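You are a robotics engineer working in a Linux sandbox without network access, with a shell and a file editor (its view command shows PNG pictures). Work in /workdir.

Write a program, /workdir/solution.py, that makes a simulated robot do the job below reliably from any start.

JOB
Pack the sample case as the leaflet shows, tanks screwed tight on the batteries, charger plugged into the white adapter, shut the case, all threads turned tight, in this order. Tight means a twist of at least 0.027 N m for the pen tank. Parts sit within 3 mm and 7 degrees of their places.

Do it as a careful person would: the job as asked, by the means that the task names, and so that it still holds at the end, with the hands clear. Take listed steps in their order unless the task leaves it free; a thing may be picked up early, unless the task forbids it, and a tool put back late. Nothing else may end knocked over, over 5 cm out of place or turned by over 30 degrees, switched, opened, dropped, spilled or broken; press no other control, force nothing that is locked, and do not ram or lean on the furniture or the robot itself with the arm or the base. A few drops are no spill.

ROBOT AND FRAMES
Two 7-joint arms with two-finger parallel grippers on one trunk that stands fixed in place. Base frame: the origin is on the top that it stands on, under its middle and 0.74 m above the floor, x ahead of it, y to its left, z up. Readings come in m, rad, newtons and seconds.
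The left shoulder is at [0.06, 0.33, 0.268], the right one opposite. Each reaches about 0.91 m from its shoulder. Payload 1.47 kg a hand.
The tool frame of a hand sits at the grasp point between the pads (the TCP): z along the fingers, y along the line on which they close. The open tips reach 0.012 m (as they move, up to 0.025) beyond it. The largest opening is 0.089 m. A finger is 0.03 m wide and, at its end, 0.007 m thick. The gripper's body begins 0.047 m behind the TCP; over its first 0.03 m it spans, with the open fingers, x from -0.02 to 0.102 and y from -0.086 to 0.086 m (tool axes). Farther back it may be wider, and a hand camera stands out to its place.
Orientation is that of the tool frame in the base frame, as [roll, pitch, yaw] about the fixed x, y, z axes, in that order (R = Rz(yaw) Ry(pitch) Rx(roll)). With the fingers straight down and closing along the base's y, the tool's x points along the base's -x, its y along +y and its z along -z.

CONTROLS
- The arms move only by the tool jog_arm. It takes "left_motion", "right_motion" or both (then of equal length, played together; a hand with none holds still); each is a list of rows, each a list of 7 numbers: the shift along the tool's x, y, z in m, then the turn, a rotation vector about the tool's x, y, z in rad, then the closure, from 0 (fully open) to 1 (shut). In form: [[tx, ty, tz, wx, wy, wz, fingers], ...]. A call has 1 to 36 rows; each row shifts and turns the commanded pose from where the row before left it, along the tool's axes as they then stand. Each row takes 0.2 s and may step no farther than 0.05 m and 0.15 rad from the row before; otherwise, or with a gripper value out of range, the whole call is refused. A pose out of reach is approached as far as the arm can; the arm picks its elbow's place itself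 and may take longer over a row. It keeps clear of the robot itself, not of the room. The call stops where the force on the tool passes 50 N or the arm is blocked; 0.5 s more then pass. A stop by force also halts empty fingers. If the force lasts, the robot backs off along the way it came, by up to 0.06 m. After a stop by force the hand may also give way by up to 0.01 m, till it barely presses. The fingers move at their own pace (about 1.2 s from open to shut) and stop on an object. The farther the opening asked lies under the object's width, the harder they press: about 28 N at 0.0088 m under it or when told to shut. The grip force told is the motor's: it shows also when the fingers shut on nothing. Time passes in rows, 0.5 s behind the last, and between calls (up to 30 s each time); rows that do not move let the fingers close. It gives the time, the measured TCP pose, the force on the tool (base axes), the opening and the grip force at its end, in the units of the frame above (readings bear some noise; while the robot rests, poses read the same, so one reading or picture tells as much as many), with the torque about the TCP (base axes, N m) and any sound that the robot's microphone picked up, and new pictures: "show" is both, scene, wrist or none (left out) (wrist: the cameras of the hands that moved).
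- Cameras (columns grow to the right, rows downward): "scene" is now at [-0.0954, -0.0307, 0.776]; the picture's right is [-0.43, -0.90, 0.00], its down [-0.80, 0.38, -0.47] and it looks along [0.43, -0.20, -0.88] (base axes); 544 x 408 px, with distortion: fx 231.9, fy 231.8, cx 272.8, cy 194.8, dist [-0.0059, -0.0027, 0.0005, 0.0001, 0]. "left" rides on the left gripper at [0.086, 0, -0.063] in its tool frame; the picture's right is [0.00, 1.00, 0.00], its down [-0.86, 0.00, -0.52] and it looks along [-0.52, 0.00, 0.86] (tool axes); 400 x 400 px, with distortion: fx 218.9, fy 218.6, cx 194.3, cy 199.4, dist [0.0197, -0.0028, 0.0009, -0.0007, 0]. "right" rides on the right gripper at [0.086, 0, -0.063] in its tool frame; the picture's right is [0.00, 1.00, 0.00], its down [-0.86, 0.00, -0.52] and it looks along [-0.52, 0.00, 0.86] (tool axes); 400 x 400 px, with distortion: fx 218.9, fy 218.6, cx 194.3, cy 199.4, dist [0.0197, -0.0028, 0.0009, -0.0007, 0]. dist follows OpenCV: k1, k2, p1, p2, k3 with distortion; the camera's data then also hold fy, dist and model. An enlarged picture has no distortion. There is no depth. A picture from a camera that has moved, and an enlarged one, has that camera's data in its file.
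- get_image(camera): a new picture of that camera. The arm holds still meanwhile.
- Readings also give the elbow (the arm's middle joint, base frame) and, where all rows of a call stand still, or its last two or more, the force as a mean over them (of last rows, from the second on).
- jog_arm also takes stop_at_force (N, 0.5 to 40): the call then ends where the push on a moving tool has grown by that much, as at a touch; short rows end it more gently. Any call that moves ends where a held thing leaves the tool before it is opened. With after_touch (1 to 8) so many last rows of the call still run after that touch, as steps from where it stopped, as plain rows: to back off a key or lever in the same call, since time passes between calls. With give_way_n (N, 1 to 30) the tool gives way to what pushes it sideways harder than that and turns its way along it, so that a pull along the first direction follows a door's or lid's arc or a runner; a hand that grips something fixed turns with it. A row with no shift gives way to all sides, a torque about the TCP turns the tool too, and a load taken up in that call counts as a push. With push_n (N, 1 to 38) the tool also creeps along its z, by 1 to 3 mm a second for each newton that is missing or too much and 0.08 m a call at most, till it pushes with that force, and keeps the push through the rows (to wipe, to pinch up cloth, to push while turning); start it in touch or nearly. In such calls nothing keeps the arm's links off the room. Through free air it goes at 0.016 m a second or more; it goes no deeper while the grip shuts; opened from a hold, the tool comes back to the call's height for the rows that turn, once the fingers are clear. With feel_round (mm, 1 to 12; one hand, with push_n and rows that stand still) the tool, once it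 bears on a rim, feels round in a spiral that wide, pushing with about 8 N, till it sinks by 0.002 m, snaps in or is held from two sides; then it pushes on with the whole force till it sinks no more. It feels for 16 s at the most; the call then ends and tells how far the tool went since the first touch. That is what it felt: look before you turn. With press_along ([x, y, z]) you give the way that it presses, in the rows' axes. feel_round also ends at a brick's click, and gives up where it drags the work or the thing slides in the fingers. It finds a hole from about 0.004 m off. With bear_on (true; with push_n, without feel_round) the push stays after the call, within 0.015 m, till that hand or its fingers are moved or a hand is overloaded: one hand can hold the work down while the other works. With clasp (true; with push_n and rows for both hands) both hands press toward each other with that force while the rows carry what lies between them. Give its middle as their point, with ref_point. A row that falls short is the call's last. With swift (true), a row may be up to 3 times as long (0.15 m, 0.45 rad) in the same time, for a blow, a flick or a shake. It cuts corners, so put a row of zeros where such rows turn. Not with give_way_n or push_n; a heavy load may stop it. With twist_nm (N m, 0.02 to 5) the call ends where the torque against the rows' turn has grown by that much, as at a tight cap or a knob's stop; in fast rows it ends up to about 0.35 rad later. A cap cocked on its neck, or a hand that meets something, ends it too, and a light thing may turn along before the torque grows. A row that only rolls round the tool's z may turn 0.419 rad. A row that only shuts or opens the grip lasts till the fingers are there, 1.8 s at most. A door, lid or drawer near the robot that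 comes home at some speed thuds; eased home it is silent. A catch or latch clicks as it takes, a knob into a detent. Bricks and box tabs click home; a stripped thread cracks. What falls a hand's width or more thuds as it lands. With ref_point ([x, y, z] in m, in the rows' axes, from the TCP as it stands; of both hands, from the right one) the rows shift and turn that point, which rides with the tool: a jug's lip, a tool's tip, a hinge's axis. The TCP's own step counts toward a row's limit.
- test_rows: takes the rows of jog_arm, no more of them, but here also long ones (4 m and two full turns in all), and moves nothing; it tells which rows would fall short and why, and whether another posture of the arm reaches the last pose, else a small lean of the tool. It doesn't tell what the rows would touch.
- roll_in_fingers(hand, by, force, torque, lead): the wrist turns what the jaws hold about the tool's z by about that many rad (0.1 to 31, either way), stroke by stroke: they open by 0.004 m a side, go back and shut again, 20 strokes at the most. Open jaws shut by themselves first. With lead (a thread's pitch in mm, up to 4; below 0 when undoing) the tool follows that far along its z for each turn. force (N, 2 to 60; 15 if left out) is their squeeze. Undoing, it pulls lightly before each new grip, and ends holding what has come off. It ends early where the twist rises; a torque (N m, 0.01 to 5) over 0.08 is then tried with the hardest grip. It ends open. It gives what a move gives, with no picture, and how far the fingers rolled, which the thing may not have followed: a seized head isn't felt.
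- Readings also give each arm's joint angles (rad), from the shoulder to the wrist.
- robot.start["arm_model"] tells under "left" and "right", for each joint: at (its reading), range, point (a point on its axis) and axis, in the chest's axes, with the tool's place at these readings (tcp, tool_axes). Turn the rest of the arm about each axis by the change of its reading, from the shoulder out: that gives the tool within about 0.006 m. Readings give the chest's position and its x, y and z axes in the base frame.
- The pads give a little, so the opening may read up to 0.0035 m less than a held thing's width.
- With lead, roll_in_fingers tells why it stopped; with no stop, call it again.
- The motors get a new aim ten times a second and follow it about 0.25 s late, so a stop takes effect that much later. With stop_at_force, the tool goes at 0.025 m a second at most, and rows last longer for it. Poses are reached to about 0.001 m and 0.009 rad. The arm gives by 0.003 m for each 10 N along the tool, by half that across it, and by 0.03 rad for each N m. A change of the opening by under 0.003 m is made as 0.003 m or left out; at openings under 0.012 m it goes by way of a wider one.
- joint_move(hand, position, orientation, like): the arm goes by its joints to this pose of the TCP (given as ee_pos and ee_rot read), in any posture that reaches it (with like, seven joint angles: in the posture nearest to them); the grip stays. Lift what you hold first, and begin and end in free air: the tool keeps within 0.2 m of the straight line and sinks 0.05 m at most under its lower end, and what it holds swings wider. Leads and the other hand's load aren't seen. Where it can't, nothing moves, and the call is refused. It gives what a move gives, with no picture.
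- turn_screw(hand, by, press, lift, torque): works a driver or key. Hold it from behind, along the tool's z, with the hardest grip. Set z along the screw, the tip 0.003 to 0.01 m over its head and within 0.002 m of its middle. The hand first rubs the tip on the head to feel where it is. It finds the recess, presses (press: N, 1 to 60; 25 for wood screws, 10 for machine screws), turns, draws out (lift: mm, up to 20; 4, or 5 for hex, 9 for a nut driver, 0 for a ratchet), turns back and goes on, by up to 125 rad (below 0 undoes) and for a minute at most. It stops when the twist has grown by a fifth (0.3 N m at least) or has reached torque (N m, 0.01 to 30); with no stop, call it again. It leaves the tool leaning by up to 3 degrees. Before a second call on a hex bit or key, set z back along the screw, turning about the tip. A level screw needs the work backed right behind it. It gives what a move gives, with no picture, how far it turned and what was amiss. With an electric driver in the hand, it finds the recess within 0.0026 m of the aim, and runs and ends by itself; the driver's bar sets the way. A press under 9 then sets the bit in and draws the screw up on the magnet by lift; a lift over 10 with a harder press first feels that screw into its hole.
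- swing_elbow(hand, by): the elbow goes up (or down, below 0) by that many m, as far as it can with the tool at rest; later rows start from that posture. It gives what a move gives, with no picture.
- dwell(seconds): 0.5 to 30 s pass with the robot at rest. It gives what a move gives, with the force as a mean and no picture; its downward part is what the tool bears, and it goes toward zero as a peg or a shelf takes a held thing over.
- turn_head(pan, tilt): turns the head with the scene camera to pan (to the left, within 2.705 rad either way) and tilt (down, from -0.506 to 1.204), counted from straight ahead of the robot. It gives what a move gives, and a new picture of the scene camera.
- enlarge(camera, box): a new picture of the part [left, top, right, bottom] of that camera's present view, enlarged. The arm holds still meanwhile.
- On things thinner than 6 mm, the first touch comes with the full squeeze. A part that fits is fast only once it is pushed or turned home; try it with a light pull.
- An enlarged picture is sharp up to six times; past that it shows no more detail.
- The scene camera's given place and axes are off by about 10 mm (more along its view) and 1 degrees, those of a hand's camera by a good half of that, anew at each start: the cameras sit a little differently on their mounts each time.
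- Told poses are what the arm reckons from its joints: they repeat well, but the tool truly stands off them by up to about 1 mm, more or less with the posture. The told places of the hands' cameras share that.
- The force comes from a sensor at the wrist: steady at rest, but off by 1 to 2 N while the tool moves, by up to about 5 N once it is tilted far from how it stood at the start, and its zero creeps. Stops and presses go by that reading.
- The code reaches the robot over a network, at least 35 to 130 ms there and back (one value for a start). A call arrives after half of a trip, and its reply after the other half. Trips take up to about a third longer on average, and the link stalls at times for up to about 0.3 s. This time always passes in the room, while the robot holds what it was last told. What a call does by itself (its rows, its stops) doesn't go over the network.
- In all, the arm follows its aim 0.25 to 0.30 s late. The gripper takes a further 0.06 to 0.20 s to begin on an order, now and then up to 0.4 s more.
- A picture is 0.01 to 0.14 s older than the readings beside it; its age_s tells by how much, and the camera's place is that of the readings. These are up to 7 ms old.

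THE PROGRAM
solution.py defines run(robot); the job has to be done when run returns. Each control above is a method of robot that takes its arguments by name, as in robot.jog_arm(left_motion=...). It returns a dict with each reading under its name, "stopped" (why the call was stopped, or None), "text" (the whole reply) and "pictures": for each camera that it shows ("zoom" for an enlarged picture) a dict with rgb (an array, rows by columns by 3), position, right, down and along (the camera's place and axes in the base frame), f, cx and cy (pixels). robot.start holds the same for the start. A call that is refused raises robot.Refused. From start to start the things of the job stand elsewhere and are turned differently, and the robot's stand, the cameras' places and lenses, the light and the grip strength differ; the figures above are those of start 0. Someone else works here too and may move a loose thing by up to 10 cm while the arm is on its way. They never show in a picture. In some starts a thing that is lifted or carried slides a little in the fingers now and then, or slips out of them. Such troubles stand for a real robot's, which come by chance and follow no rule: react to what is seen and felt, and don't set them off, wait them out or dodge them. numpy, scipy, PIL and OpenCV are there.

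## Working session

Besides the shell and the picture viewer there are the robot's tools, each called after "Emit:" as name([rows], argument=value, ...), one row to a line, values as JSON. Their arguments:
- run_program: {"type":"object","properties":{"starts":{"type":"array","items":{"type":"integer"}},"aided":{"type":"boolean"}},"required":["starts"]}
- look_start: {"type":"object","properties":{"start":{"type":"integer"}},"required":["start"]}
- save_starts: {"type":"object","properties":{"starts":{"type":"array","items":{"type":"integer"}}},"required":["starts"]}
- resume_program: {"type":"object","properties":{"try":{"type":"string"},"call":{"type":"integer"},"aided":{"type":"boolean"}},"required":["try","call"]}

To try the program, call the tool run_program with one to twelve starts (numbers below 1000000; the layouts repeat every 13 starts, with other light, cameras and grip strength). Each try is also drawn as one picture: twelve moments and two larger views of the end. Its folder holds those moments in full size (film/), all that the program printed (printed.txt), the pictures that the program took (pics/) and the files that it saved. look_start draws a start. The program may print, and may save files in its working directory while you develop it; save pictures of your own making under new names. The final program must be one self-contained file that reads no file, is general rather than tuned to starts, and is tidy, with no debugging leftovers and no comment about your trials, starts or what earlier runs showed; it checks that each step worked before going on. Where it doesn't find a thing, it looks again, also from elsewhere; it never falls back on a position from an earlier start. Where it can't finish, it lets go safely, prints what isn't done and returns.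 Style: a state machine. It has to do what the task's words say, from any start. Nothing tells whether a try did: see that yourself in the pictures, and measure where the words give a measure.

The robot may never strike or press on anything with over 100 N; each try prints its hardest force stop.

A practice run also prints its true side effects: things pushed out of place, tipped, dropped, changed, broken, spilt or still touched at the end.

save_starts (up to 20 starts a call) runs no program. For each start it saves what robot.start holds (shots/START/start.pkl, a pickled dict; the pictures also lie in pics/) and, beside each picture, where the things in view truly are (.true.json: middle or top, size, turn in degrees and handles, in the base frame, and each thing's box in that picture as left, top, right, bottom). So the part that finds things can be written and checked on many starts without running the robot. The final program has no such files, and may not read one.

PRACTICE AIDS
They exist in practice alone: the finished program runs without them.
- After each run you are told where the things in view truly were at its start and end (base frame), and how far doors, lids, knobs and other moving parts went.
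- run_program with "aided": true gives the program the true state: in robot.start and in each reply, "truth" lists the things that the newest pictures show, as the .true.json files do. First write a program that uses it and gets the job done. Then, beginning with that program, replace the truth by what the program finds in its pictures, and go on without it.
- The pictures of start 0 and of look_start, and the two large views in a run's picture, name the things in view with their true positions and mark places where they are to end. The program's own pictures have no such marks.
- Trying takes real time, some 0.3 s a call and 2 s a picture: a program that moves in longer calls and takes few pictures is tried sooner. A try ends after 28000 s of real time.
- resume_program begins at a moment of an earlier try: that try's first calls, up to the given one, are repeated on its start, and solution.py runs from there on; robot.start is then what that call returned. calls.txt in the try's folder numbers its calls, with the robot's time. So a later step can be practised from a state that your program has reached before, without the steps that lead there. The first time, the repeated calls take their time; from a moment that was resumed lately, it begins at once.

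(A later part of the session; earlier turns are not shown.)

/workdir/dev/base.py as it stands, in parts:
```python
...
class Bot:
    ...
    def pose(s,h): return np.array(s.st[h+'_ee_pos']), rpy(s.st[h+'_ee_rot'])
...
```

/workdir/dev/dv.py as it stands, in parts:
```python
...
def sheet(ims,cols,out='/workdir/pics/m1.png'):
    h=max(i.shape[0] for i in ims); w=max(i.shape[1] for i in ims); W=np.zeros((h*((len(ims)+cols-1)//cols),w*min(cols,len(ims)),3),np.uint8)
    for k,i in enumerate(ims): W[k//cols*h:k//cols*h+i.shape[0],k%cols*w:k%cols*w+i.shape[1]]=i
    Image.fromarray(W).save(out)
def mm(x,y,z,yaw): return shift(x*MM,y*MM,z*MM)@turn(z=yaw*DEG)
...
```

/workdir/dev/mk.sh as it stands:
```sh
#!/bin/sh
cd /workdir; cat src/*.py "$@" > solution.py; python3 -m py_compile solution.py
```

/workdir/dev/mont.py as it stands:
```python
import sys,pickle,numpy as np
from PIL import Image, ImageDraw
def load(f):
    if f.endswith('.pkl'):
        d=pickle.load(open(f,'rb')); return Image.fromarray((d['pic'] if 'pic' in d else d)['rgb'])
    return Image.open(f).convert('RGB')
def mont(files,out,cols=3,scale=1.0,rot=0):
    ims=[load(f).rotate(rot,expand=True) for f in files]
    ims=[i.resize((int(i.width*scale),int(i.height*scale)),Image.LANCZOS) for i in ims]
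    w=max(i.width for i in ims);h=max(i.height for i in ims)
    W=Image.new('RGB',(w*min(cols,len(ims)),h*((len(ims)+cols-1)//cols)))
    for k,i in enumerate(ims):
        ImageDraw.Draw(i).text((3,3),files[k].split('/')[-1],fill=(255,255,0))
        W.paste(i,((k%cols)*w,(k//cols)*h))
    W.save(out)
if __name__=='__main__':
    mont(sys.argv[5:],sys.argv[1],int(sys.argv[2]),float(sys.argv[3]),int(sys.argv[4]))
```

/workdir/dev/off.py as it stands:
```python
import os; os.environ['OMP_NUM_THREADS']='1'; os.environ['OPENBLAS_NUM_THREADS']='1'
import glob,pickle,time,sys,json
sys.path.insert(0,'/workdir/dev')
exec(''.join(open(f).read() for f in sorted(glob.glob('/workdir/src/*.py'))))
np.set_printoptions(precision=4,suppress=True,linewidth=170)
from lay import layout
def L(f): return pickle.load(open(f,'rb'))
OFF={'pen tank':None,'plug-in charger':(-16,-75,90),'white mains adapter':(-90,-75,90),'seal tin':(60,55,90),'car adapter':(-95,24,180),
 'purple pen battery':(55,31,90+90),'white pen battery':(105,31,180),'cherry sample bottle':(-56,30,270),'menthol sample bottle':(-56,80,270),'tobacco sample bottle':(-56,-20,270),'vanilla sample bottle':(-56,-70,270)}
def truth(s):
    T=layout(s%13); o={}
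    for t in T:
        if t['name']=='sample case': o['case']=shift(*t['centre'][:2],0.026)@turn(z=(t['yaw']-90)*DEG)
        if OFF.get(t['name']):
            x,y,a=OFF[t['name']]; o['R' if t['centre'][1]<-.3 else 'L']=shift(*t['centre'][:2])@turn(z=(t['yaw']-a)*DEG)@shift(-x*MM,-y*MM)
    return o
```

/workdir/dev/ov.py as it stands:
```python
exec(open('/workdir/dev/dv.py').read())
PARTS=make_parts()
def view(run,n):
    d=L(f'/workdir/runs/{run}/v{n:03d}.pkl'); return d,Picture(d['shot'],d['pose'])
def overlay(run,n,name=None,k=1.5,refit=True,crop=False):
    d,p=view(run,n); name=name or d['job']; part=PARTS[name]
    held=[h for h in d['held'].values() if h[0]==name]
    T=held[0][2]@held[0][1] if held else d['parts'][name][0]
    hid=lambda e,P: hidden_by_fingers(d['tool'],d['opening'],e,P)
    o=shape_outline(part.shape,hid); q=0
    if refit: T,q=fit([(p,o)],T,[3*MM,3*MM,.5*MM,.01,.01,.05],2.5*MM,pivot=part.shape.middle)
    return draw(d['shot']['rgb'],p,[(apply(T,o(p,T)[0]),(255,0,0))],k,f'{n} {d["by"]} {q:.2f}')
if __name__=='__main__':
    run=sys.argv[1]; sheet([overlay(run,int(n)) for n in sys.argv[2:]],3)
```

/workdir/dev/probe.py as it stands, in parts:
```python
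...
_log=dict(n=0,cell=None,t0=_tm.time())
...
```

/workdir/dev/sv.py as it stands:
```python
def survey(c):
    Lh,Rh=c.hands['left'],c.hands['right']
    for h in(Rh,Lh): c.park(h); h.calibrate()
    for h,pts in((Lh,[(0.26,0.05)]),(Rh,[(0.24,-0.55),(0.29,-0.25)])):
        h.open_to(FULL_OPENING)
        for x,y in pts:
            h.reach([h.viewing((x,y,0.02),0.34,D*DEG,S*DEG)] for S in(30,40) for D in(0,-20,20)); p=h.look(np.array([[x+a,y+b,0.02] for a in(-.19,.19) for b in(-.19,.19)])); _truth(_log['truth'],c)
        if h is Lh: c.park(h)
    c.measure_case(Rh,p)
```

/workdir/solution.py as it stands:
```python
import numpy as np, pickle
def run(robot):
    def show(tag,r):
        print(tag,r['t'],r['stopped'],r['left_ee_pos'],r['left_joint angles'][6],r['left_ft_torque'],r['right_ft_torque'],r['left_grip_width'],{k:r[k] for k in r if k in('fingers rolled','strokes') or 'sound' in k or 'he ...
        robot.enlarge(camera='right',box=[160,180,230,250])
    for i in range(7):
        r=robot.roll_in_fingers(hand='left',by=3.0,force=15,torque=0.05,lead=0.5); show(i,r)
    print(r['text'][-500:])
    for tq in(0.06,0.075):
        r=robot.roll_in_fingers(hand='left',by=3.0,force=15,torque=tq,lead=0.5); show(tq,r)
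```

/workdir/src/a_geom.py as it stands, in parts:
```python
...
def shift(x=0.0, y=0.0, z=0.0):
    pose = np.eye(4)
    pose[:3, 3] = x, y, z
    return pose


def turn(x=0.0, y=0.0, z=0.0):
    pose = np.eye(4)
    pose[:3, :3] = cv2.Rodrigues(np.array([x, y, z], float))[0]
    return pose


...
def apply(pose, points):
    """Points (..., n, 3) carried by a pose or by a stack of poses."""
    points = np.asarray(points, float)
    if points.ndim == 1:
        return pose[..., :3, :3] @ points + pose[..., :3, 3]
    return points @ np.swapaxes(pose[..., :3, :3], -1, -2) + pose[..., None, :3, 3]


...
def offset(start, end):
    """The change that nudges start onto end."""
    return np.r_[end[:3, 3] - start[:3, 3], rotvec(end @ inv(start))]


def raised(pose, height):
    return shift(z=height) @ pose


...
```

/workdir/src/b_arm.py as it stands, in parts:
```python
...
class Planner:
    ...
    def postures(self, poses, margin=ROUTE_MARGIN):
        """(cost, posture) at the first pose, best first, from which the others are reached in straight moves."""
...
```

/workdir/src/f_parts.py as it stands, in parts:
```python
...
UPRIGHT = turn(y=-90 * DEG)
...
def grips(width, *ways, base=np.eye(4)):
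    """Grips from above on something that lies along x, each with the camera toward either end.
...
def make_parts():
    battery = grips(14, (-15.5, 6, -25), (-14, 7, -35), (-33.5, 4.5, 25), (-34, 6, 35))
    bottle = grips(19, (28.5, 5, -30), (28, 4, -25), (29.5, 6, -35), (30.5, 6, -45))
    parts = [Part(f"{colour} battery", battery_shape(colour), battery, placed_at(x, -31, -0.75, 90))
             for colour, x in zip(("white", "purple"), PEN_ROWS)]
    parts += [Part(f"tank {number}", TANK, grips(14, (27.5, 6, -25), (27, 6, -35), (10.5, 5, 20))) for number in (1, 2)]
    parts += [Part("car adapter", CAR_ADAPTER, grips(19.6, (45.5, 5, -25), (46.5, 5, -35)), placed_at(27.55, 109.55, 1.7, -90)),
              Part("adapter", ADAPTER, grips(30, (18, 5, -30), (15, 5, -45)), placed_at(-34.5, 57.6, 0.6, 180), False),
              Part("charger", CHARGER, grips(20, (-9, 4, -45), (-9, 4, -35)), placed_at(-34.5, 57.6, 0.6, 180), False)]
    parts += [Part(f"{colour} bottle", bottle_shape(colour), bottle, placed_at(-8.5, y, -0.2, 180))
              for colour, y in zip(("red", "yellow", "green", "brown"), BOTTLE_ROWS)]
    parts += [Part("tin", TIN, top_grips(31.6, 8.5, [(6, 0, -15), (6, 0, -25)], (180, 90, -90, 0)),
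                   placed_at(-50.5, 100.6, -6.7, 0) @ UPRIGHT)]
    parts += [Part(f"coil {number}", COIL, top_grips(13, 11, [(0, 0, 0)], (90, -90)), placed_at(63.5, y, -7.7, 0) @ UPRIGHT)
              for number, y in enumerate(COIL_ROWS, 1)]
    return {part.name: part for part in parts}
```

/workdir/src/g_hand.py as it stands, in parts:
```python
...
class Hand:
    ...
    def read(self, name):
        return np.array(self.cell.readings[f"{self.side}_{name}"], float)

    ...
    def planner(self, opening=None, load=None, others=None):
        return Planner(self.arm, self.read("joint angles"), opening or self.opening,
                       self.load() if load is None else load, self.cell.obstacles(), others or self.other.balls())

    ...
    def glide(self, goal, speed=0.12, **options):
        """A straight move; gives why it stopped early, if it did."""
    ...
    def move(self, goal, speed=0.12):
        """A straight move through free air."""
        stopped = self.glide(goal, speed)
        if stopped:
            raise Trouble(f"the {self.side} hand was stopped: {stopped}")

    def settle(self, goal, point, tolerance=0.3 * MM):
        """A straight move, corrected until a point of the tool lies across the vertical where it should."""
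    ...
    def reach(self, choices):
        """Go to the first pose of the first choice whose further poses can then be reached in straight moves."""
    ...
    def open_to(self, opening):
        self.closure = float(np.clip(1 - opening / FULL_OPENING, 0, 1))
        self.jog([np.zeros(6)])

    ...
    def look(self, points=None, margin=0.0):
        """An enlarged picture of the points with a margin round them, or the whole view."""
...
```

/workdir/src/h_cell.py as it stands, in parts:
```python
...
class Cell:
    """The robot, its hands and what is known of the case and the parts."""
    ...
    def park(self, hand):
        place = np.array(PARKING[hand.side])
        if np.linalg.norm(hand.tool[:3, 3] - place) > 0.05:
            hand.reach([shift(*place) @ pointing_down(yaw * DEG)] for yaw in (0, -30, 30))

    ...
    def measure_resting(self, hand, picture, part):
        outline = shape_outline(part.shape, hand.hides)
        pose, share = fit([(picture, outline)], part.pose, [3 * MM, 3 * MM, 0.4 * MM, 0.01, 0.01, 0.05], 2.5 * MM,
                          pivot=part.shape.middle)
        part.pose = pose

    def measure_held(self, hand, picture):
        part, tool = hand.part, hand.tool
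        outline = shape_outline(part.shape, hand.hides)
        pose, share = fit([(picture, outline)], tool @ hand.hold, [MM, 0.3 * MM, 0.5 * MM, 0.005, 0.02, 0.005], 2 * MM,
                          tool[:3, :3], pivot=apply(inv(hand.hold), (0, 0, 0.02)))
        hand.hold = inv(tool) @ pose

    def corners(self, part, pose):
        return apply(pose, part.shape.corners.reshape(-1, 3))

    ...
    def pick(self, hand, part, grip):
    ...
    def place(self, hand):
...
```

View /workdir/pics/m1.png

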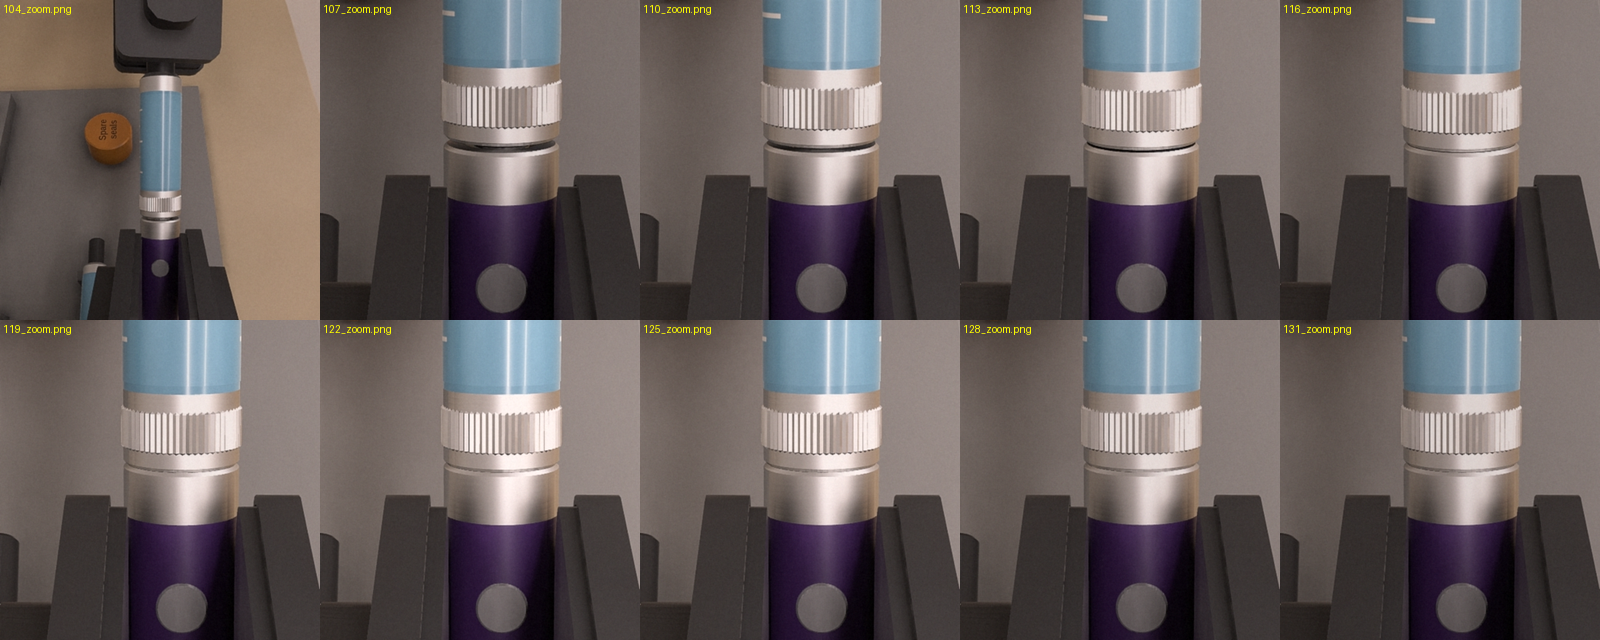

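```bash
cd /workdir
cat >> dev/dv.py <<'E'
class Rb:
    Refused=Exception
BOARD={'tank 1':('L',mm(105,-85,20,90)),'tank 2':('L',mm(55,-85,20,90)),'charger':('L',mm(-28,-75,20,180)),'adapter':('L',mm(-70,-75,20,180)),'car adapter':('L',mm(-95,53,20,-90)),'tin':('L',mm(60,55,4,0)@UPRIGHT),
 'purple battery':('R',mm(55,72,20,90)),'white battery':('R',mm(105,72,20,90)),**{f'coil {i+1}':('L',mm(-28,y,9,0)@UPRIGHT) for i,y in enumerate((0,40,80))},**{f'{n} bottle':('R',mm(-25,y,20,180)) for n,y in(('green',80),('red',30),('brown',-20),('yellow',-70))}}
def mock(s):
    Rb.start=L(f'/workdir/shots/{s}/start.pkl'); c=Cell(Rb); o=truth(s); c.case=o['case']
    for n,(b,T) in BOARD.items(): c.parts[n].pose=o[b]@T
    return c
far=(np.array([[9.,9,9]]),np.zeros(1))
def cost(h,T,w,load=None):
    r=h.planner(w,load,far).postures([raised(T,HOVER),T],0.004); return '%3.1f'%r[0][0] if r else ' --'
E
cat > dev/t11.py <<'E'
exec(open('/workdir/dev/dv.py').read())
cells=[mock(s) for s in range(13)]
for name,w,ways in(('adapter',30,[(18,0,-55),(18,0,-60),(20,0,-25)]),('charger',20,[(-9,4,-45),(-10,4,-52)])):
  for way in ways:
    g=grips(w,way)[0]
    for side in('left','right'):
        print(name,way,side[0],'pick ',' '.join(cost(c.hands[side],c.parts[name].pose@g.pose,w*MM+.008) for c in cells))
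        if name=='charger': print(name,way,side[0],'place',' '.join(cost(c.hands[side],c.case@c.parts[name].seat@g.pose,w*MM+.008) for c in cells))
c=cells[3]
for x,y in((.28,.26),(.33,.26),(.38,.26),(.33,.2)):
  for side in('left','right'):
    print(x,y,side[0],[ (yaw,cost(c.hands[side],shift(x,y,.04)@turn(z=yaw*DEG)@inv(UPRIGHT)@grips(30,(18,0,-55))[0].pose,.038),cost(c.hands[side],shift(x,y,.04)@turn(z=yaw*DEG)@inv(UPRIGHT)@grips(20,(-9,4,-45))[0].pose,.028)) for yaw in(0,-45,-90,-135,180,45)])
E
time python3 dev/t11.py
```

```text
adapter (18, 0, -55) l pick   -- 1.1 1.8 1.7 1.1 1.1 1.1 1.1 1.0 1.1 1.3 1.1 1.1
adapter (18, 0, -55) r pick   -- 1.4 1.9 2.1 1.2 1.5 1.4 1.4 1.4 1.4 1.7 1.5 1.4
adapter (18, 0, -60) l pick   -- 1.4 1.7 1.6 1.3 1.3 1.3 1.3 1.3 1.4 1.4 1.4 1.4
adapter (18, 0, -60) r pick   -- 1.7 1.9 2.0 1.5 1.8 1.7 1.7 1.7 1.7 1.8 1.7 1.7
adapter (20, 0, -25) l pick   -- 1.0 1.1  -- 1.0 0.5 0.5 1.0 0.5 0.5 0.8 0.5 0.5
adapter (20, 0, -25) r pick   -- 1.3 1.2  -- 1.0 0.8 0.8 1.3 0.9 0.8 1.0 0.9 0.8
charger (-9, 4, -45) l pick  1.5 1.0 2.0 1.0 1.0 1.0 1.0 1.0 1.0 1.0 1.7 1.0 1.1
charger (-9, 4, -45) l place 0.6 0.6  -- 0.6 0.6 0.6 0.7 0.6 0.6 0.6 0.6 0.6 0.6
charger (-9, 4, -45) r pick  1.7 1.4 2.1 1.4 1.2 1.4 1.4 1.4 1.4 1.4 2.0 1.4 1.4
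charger (-9, 4, -45) r place 0.9 1.3 0.9 1.1 1.0 1.4 1.4 1.0 1.4 1.1 1.1 1.1 1.1
charger (-10, 4, -52) l pick  1.4 1.2 1.8 1.2 1.2 1.2 1.2 1.2 1.2 1.2 1.6 1.2 1.2
charger (-10, 4, -52) l place 0.8 0.8  -- 0.8 0.8 0.8 0.8 0.8 0.8  -- 0.8 0.8 0.8
charger (-10, 4, -52) r pick  1.6 1.6 2.0 1.6 1.3 1.6 1.6 1.6 1.6 1.6 2.0 1.6 1.6
charger (-10, 4, -52) r place 1.0 1.3 1.1 1.2 1.0 1.3 1.4 1.2 1.3 1.2 1.2 1.2 1.2
0.28 0.26 l [(0, '1.8', '1.6'), (-45, '1.8', '1.6'), (-90, '1.8', '1.6'), (-135, ' --', ' --'), (180, ' --', ' --'), (45, '2.1', '2.0')]
0.28 0.26 r [(0, '1.8', ' --'), (-45, '1.9', '1.7'), (-90, '2.1', '1.8'), (-135, '2.0', '1.8'), (180, '1.9', '1.7'), (45, ' --', ' --')]
0.33 0.26 l [(0, '1.8', '1.6'), (-45, '1.8', '1.6'), (-90, '1.8', '1.6'), (-135, '2.3', '2.0'), (180, ' --', ' --'), (45, '2.0', '1.9')]
0.33 0.26 r [(0, ' --', ' --'), (-45, '1.9', '1.6'), (-90, '2.0', '1.8'), (-135, '2.0', '1.9'), (180, '1.9', '1.7'), (45, ' --', ' --')]
0.38 0.26 l [(0, '1.8', '1.6'), (-45, '1.8', '1.6'), (-90, '1.8', '1.6'), (-135, '2.0', '1.8'), (180, ' --', ' --'), (45, '1.9', '1.8')]
0.38 0.26 r [(0, ' --', ' --'), (-45, '1.8', '1.6'), (-90, '1.9', '1.7'), (-135, '2.1', '1.9'), (180, '1.9', '1.7'), (45, ' --', ' --')]
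0.33 0.2 l [(0, '1.8', '1.6'), (-45, '1.8', '1.6'), (-90, '1.8', '1.6'), (-135, '1.9', '1.6'), (180, ' --', ' --'), (45, '1.9', '1.7')]
0.33 0.2 r [(0, '1.8', '1.6'), (-45, '1.8', '1.6'), (-90, '2.0', '1.8'), (-135, '2.1', '1.8'), (180, '1.9', '1.7'), (45, ' --', ' --')]
real	0m4.614s
user	0m4.222s
sys	0m0.245s
```

```bash
cd /workdir && python3 - <<'E'
p='src/f_parts.py'; s=open(p).read()
s=s.replace("grips(30, (18, 5, -30), (15, 5, -45))","grips(30, (18, 0, -55), (18, 0, -60))").replace("grips(20, (-9, 4, -45), (-9, 4, -35))","grips(20, (-9, 4, -45), (-10, 4, -52))")
open(p,'w').write(s)
E
cat > dev/e5.py <<'E'
def run(robot):
    c=Cell(robot); Lh,Rh=c.hands['left'],c.hands['right']; survey(c); c.park(Rh); h=Lh
    A,C=c.parts['adapter'],c.parts['charger']; _log['job']='adapter'
    c.pick(h,A,A.grips[0]); c.note('open',h.opening/MM)
    target=shift(.33,.25,.04)@turn(z=-40*DEG)@inv(UPRIGHT); tool=target@inv(h.hold)
    h.reach([[raised(tool,HOVER),tool]]); c.measure_held(h,h.look(c.corners(A,h.held),.01)); tool=target@inv(h.hold)
    h.settle(raised(tool,.004),h.hold[:3,3]); h.glide(raised(h.aim,-.007),.006,stop_at_force=3); c.note('down',offset(target,h.held)*1000)
    A.pose=h.held; h.open_to(.042); h.part=None; h.move(raised(h.aim,HOVER),.06)
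    c.measure_resting(h,h.look(c.corners(A,A.pose),.01),A)
    _log['job']='charger'; c.pick(h,C,C.grips[0]); c.note('open',h.opening/MM)
    tool=A.pose@inv(h.hold); h.reach([[raised(tool,.025),tool]])
    p=h.look(np.vstack([c.corners(C,h.held),c.corners(A,A.pose)]),.008); c.measure_held(h,p); c.measure_resting(h,p,A)
    tool=A.pose@inv(h.hold); h.settle(raised(tool,.012),apply(h.hold,(.01,0,0))); h.look(np.vstack([c.corners(C,h.held),c.corners(A,A.pose)]),.008)
    f0=h.read('wrist_force'); F=lambda: h.read('wrist_force')-f0
    for k in range(16):
        h.glide(raised(h.aim,-.0015),.008); c.note(k,offset(A.pose,h.held)[:3]@A.pose[:3,:3]*1000,F())
        if F()[2]>26: break
    h.look(np.vstack([c.corners(C,h.held),c.corners(A,A.pose)]),.008)
    h.move(raised(h.aim,.04),.03); c.note('lifted',F())
    C.shape=CHARGER+ADAPTER; c.measure_held(h,h.look(c.corners(C,h.held),.008)); c.place(h)
    for t in _log['truth']:
        d=apply(inv(c.case),t['centre'])*1000
        if abs(d[0])<90 and abs(d[1])<125: print(t['name'],d,t.get('yaw'),t.get('tilt'))
E
dev/mk.sh dev/probe.py dev/sv.py dev/e5.py
```

```text
(no output)
```

Emit:
run_program(starts=[7], aided=true)

```text
start 7: the program crashed; ended at 89 s after 84 calls; force stops 0; side effects: sc charger is still touched; picture: runs/018_start7/film.png
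truly, at the start (base frame, m): sample case middle [0.3, -0.206, 0.013], turned 88.0 degrees; white pen battery middle [0.353, -0.453, 0.02], turned -175.0 degrees; purple pen battery middle [0.303, -0.458, 0.02], turned -175.0 degrees; tobacco sample bottle middle [0.198, -0.519, 0.02], turned -85.0 degrees; menthol sample bottle middle [0.188, -0.42, 0.02], turned -85.0 degrees; vanilla sample bottle middle [0.203, -0.569, 0.02], turned -85.0 degrees; cherry sample bottle middle [0.193, -0.469, 0.02], turned -85.0 degrees; white mains adapter middle [0.154, 0.009, 0.02], turned 96.0 degrees; car adapter middle [0.139, 0.107, 0.02], turned -174.0 degrees; spare coil middle [0.199, 0.169, 0.02], turned 96.0 degrees; seal tin middle [0.289, 0.154, 0.014], turned 96.0 degrees; pen tank middle [0.346, 0.048, 0.02], turned -174.0 degrees; pen tank middle [0.296, 0.042, 0.02], turned -174.0 degrees; plug-in charger middle [0.228, 0.016, 0.02], turned 96.0 degrees; sample case leaflet middle [-0.051, -0.613, 0.133], turned 87.0 degrees; sample case lid middle [0.178, -0.202, 0.112], turned to 100.0 degrees (shut 0.0, open 100.0)
truly, at the end (base frame, m): sample case middle [0.3, -0.206, 0.013], turned 88.0 degrees; white pen battery middle [0.353, -0.453, 0.02], turned -175.0 degrees; purple pen battery middle [0.303, -0.458, 0.02], turned -175.0 degrees; tobacco sample bottle middle [0.198, -0.519, 0.02], turned -85.0 degrees; menthol sample bottle middle [0.188, -0.42, 0.02], turned -85.0 degrees; vanilla sample bottle middle [0.203, -0.569, 0.02], turned -85.0 degrees; cherry sample bottle middle [0.193, -0.469, 0.02], turned -85.0 degrees; white mains adapter middle [0.33, 0.25, 0.05], turned -130.0 degrees; car adapter middle [0.139, 0.107, 0.02], turned -174.0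 degrees; spare coil middle [0.204, 0.13, 0.02], turned 96.0 degrees; spare coil middle [0.199, 0.17, 0.02], turned 96.0 degrees; seal tin middle [0.292, 0.178, 0.014], turned 111.0 degrees; pen tank middle [0.346, 0.048, 0.02], turned -174.0 degrees; pen tank middle [0.296, 0.043, 0.02], turned -174.0 degrees; plug-in charger middle [0.329, 0.251, 0.081], turned -131.0 degrees; parts board middle [0.236, 0.093, 0.009], turned 96.0 degrees
truly, parts that move: sample case lid turns from 0 (shut) to 100 (open) degrees: 100 at the start, 100 to 100 on the way, 100 at the end
v003 calibrate [2.24 2.63 1.98] [-0.45  0.41 -0.05] 0.91
    fit v004 calibrate [-11.65  -4.04  11.53] [-0.4  -0.11  0.43] 1.00
    fit v006 calibrate [-11.41  -4.01  11.26] [-0.45 -0.04  0.33] 0.96
    fit v009 measure_case [-0.46 -0.15 -0.29] [ 0.02 -0.07 -0.04] 1.00
    fit v010 measure_resting [ 0.55 -0.25  0.84] [-0.28  0.08 -0.08] 1.00
    open 30.0
    fit v012 measure_held [-0.52 -0.32  0.27] [-0.14  0.8  -0.35] 0.86
    [45] stop jog_arm: stopped in row 5 (left hand): the force on the tool changed by as much as was asked; the commanded pose now lies on the row's line, as far along as th
    down [ 0.09  0.3   0.97 -2.92  0.18  0.62]
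    fit v013 measure_resting [ 0.15 -0.19 -0.3 ] [-1.03 -1.33  0.05] 0.87
    fit v014 measure_resting [ 0.55  0.63 -0.42] [0.05 0.25 0.01] 0.77
    open 20.099999999999998
    fit v016 measure_held [ 0.68 -0.04 -0.14] [-0.15 -0.17  0.15] 0.69
    fit v016 measure_resting [ 0.13 -0.2  -0.19] [-0.01 -0.47 -0.51] 0.92
    0 [-10.21  -0.17   0.5 ] [-0.1 -0.1  0. ]
    1 [-9.51 -0.03  0.49] [-0.1 -0.2  0.8]
    2 [-8.18  0.01  0.21] [-0.4  0.3  2.7]
    3 [-7.37 -0.08  0.39] [-0.4  0.1  4.4]
    4 [-5.7   0.16  0.72] [-1.   0.5  5.8]
    5 [-5.18  0.13  0.65] [-0.2  0.4  7.4]
    6 [-4.61  0.07  0.52] [-0.6  0.3 10.1]
    7 [-4.25  0.28  0.54] [-1.4 -0.8 11.9]
    [75] heard: snap
    8 [-1.06  0.43  0.54] [-0.3  0.1  6.8]
    9 [-0.1   0.19  0.79] [-0.2  0.   9.5]
    10 [-0.04  0.37  0.75] [-1.1 -1.3 12.2]
    11 [0.16 0.37 0.95] [-1.6  0.5 17.9]
    12 [0.07 0.65 0.87] [-2.3  0.8 21. ]
    13 [0.22 0.74 1.01] [-2.5 -0.9 23.6]
    14 [0.32 0.76 1.21] [-2.7  1.  29. ]
    lifted [-0.2  0.  -0.4]
    fit v019 measure_held [-1.01  0.1   0.27] [ 0.    2.09 -0.02] 0.88
Traceback (most recent call last):
  File "solution.py", line 1179, in run
    C.shape=CHARGER+ADAPTER; c.measure_held(h,h.look(c.corners(C,h.held),.008)); c.place(h)
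                                                                                 ~~~~~~~^^^
  File "solution.py", line 997, in place
    hand.reach([[raised(tool, HOVER), tool]])
    ~~~~~~~~~~^^^^^^^^^^^^^^^^^^^^^^^^^^^^^^^
  File "solution.py", line 833, in reach
    raise Trouble(f"the {self.side} hand finds no free posture")
<run_path>.Trouble: the left hand finds no free posture
```

```bash
cd /workdir && python3 - <<'E'
exec(open('/workdir/dev/ov.py').read().split("if __name__")[0])
ims=[]
for n in range(7,20):
    d,p=view('018_start7',n); print(n,d['call'],d['by'],[(t['centre'],t['yaw']) for t in d['truth'] if 'tin' in t['name']])
sheet([overlay('018_start7',n,k=1.,refit=False) for n in(10,12,13,14,16,17,18,19)],4)
E
sed -n 26,62p runs/018_start7/calls.txt | tr '\n' ';'; python3 dev/mont.py pics/m2.png 3 1.0 0 runs/018_start7/film/0[4-9]*.png
```

```text
7 18 survey [([0.289, 0.154, 0.014], 96.0)]
8 23 survey [([0.289, 0.154, 0.014], 96.0)]
9 26 survey [([0.289, 0.154, 0.014], 96.0)]
10 32 pick [([0.289, 0.154, 0.014], 96.0)]
11 38 pick [([0.29, 0.154, 0.014], 96.0)]
12 42 run [([0.292, 0.178, 0.014], 111.0)]
13 48 run [([0.292, 0.178, 0.014], 111.0)]
14 53 pick [([0.292, 0.178, 0.014], 111.0)]
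15 58 pick [([0.292, 0.178, 0.014], 111.0)]
16 62 run [([0.292, 0.178, 0.014], 111.0)]
17 66 run [([0.292, 0.178, 0.014], 111.0)]
18 82 run [([0.292, 0.178, 0.014], 111.0)]
19 84 run [([0.292, 0.178, 0.014], 111.0)]
26 29.3 s enlarge;27 31.0 s joint_move;28 33.3 s joint_move;29 34.5 s jog_arm;30 36.9 s joint_move;31 39.2 s joint_move;32 39.3 s enlarge;33 40.5 s jog_arm;34 41.5 s jog_arm;35 42.3 s jog_arm;36 43.2 s jog_arm;37 44.4 s jog_arm;38 44.5 s enlarge;39 45.7 s jog_arm;40 48.0 s joint_move;41 50.2 s joint_move;42 50.2 s enlarge;43 51.3 s jog_arm;44 52.1 s jog_arm;45 53.6 s jog_arm;46 54.8 s jog_arm;47 56.0 s jog_arm;48 56.1 s enlarge;49 57.1 s jog_arm;50 59.1 s joint_move;51 60.7 s joint_move;52 62.4 s joint_move;53 62.4 s enlarge;54 63.7 s jog_arm;55 64.7 s jog_arm;56 65.6 s jog_arm;57 66.8 s jog_arm;58 66.9 s enlarge;59 68.2 s jog_arm;60 70.6 s joint_move;61 72.7 s joint_move;62 72.7 s enlarge;
```

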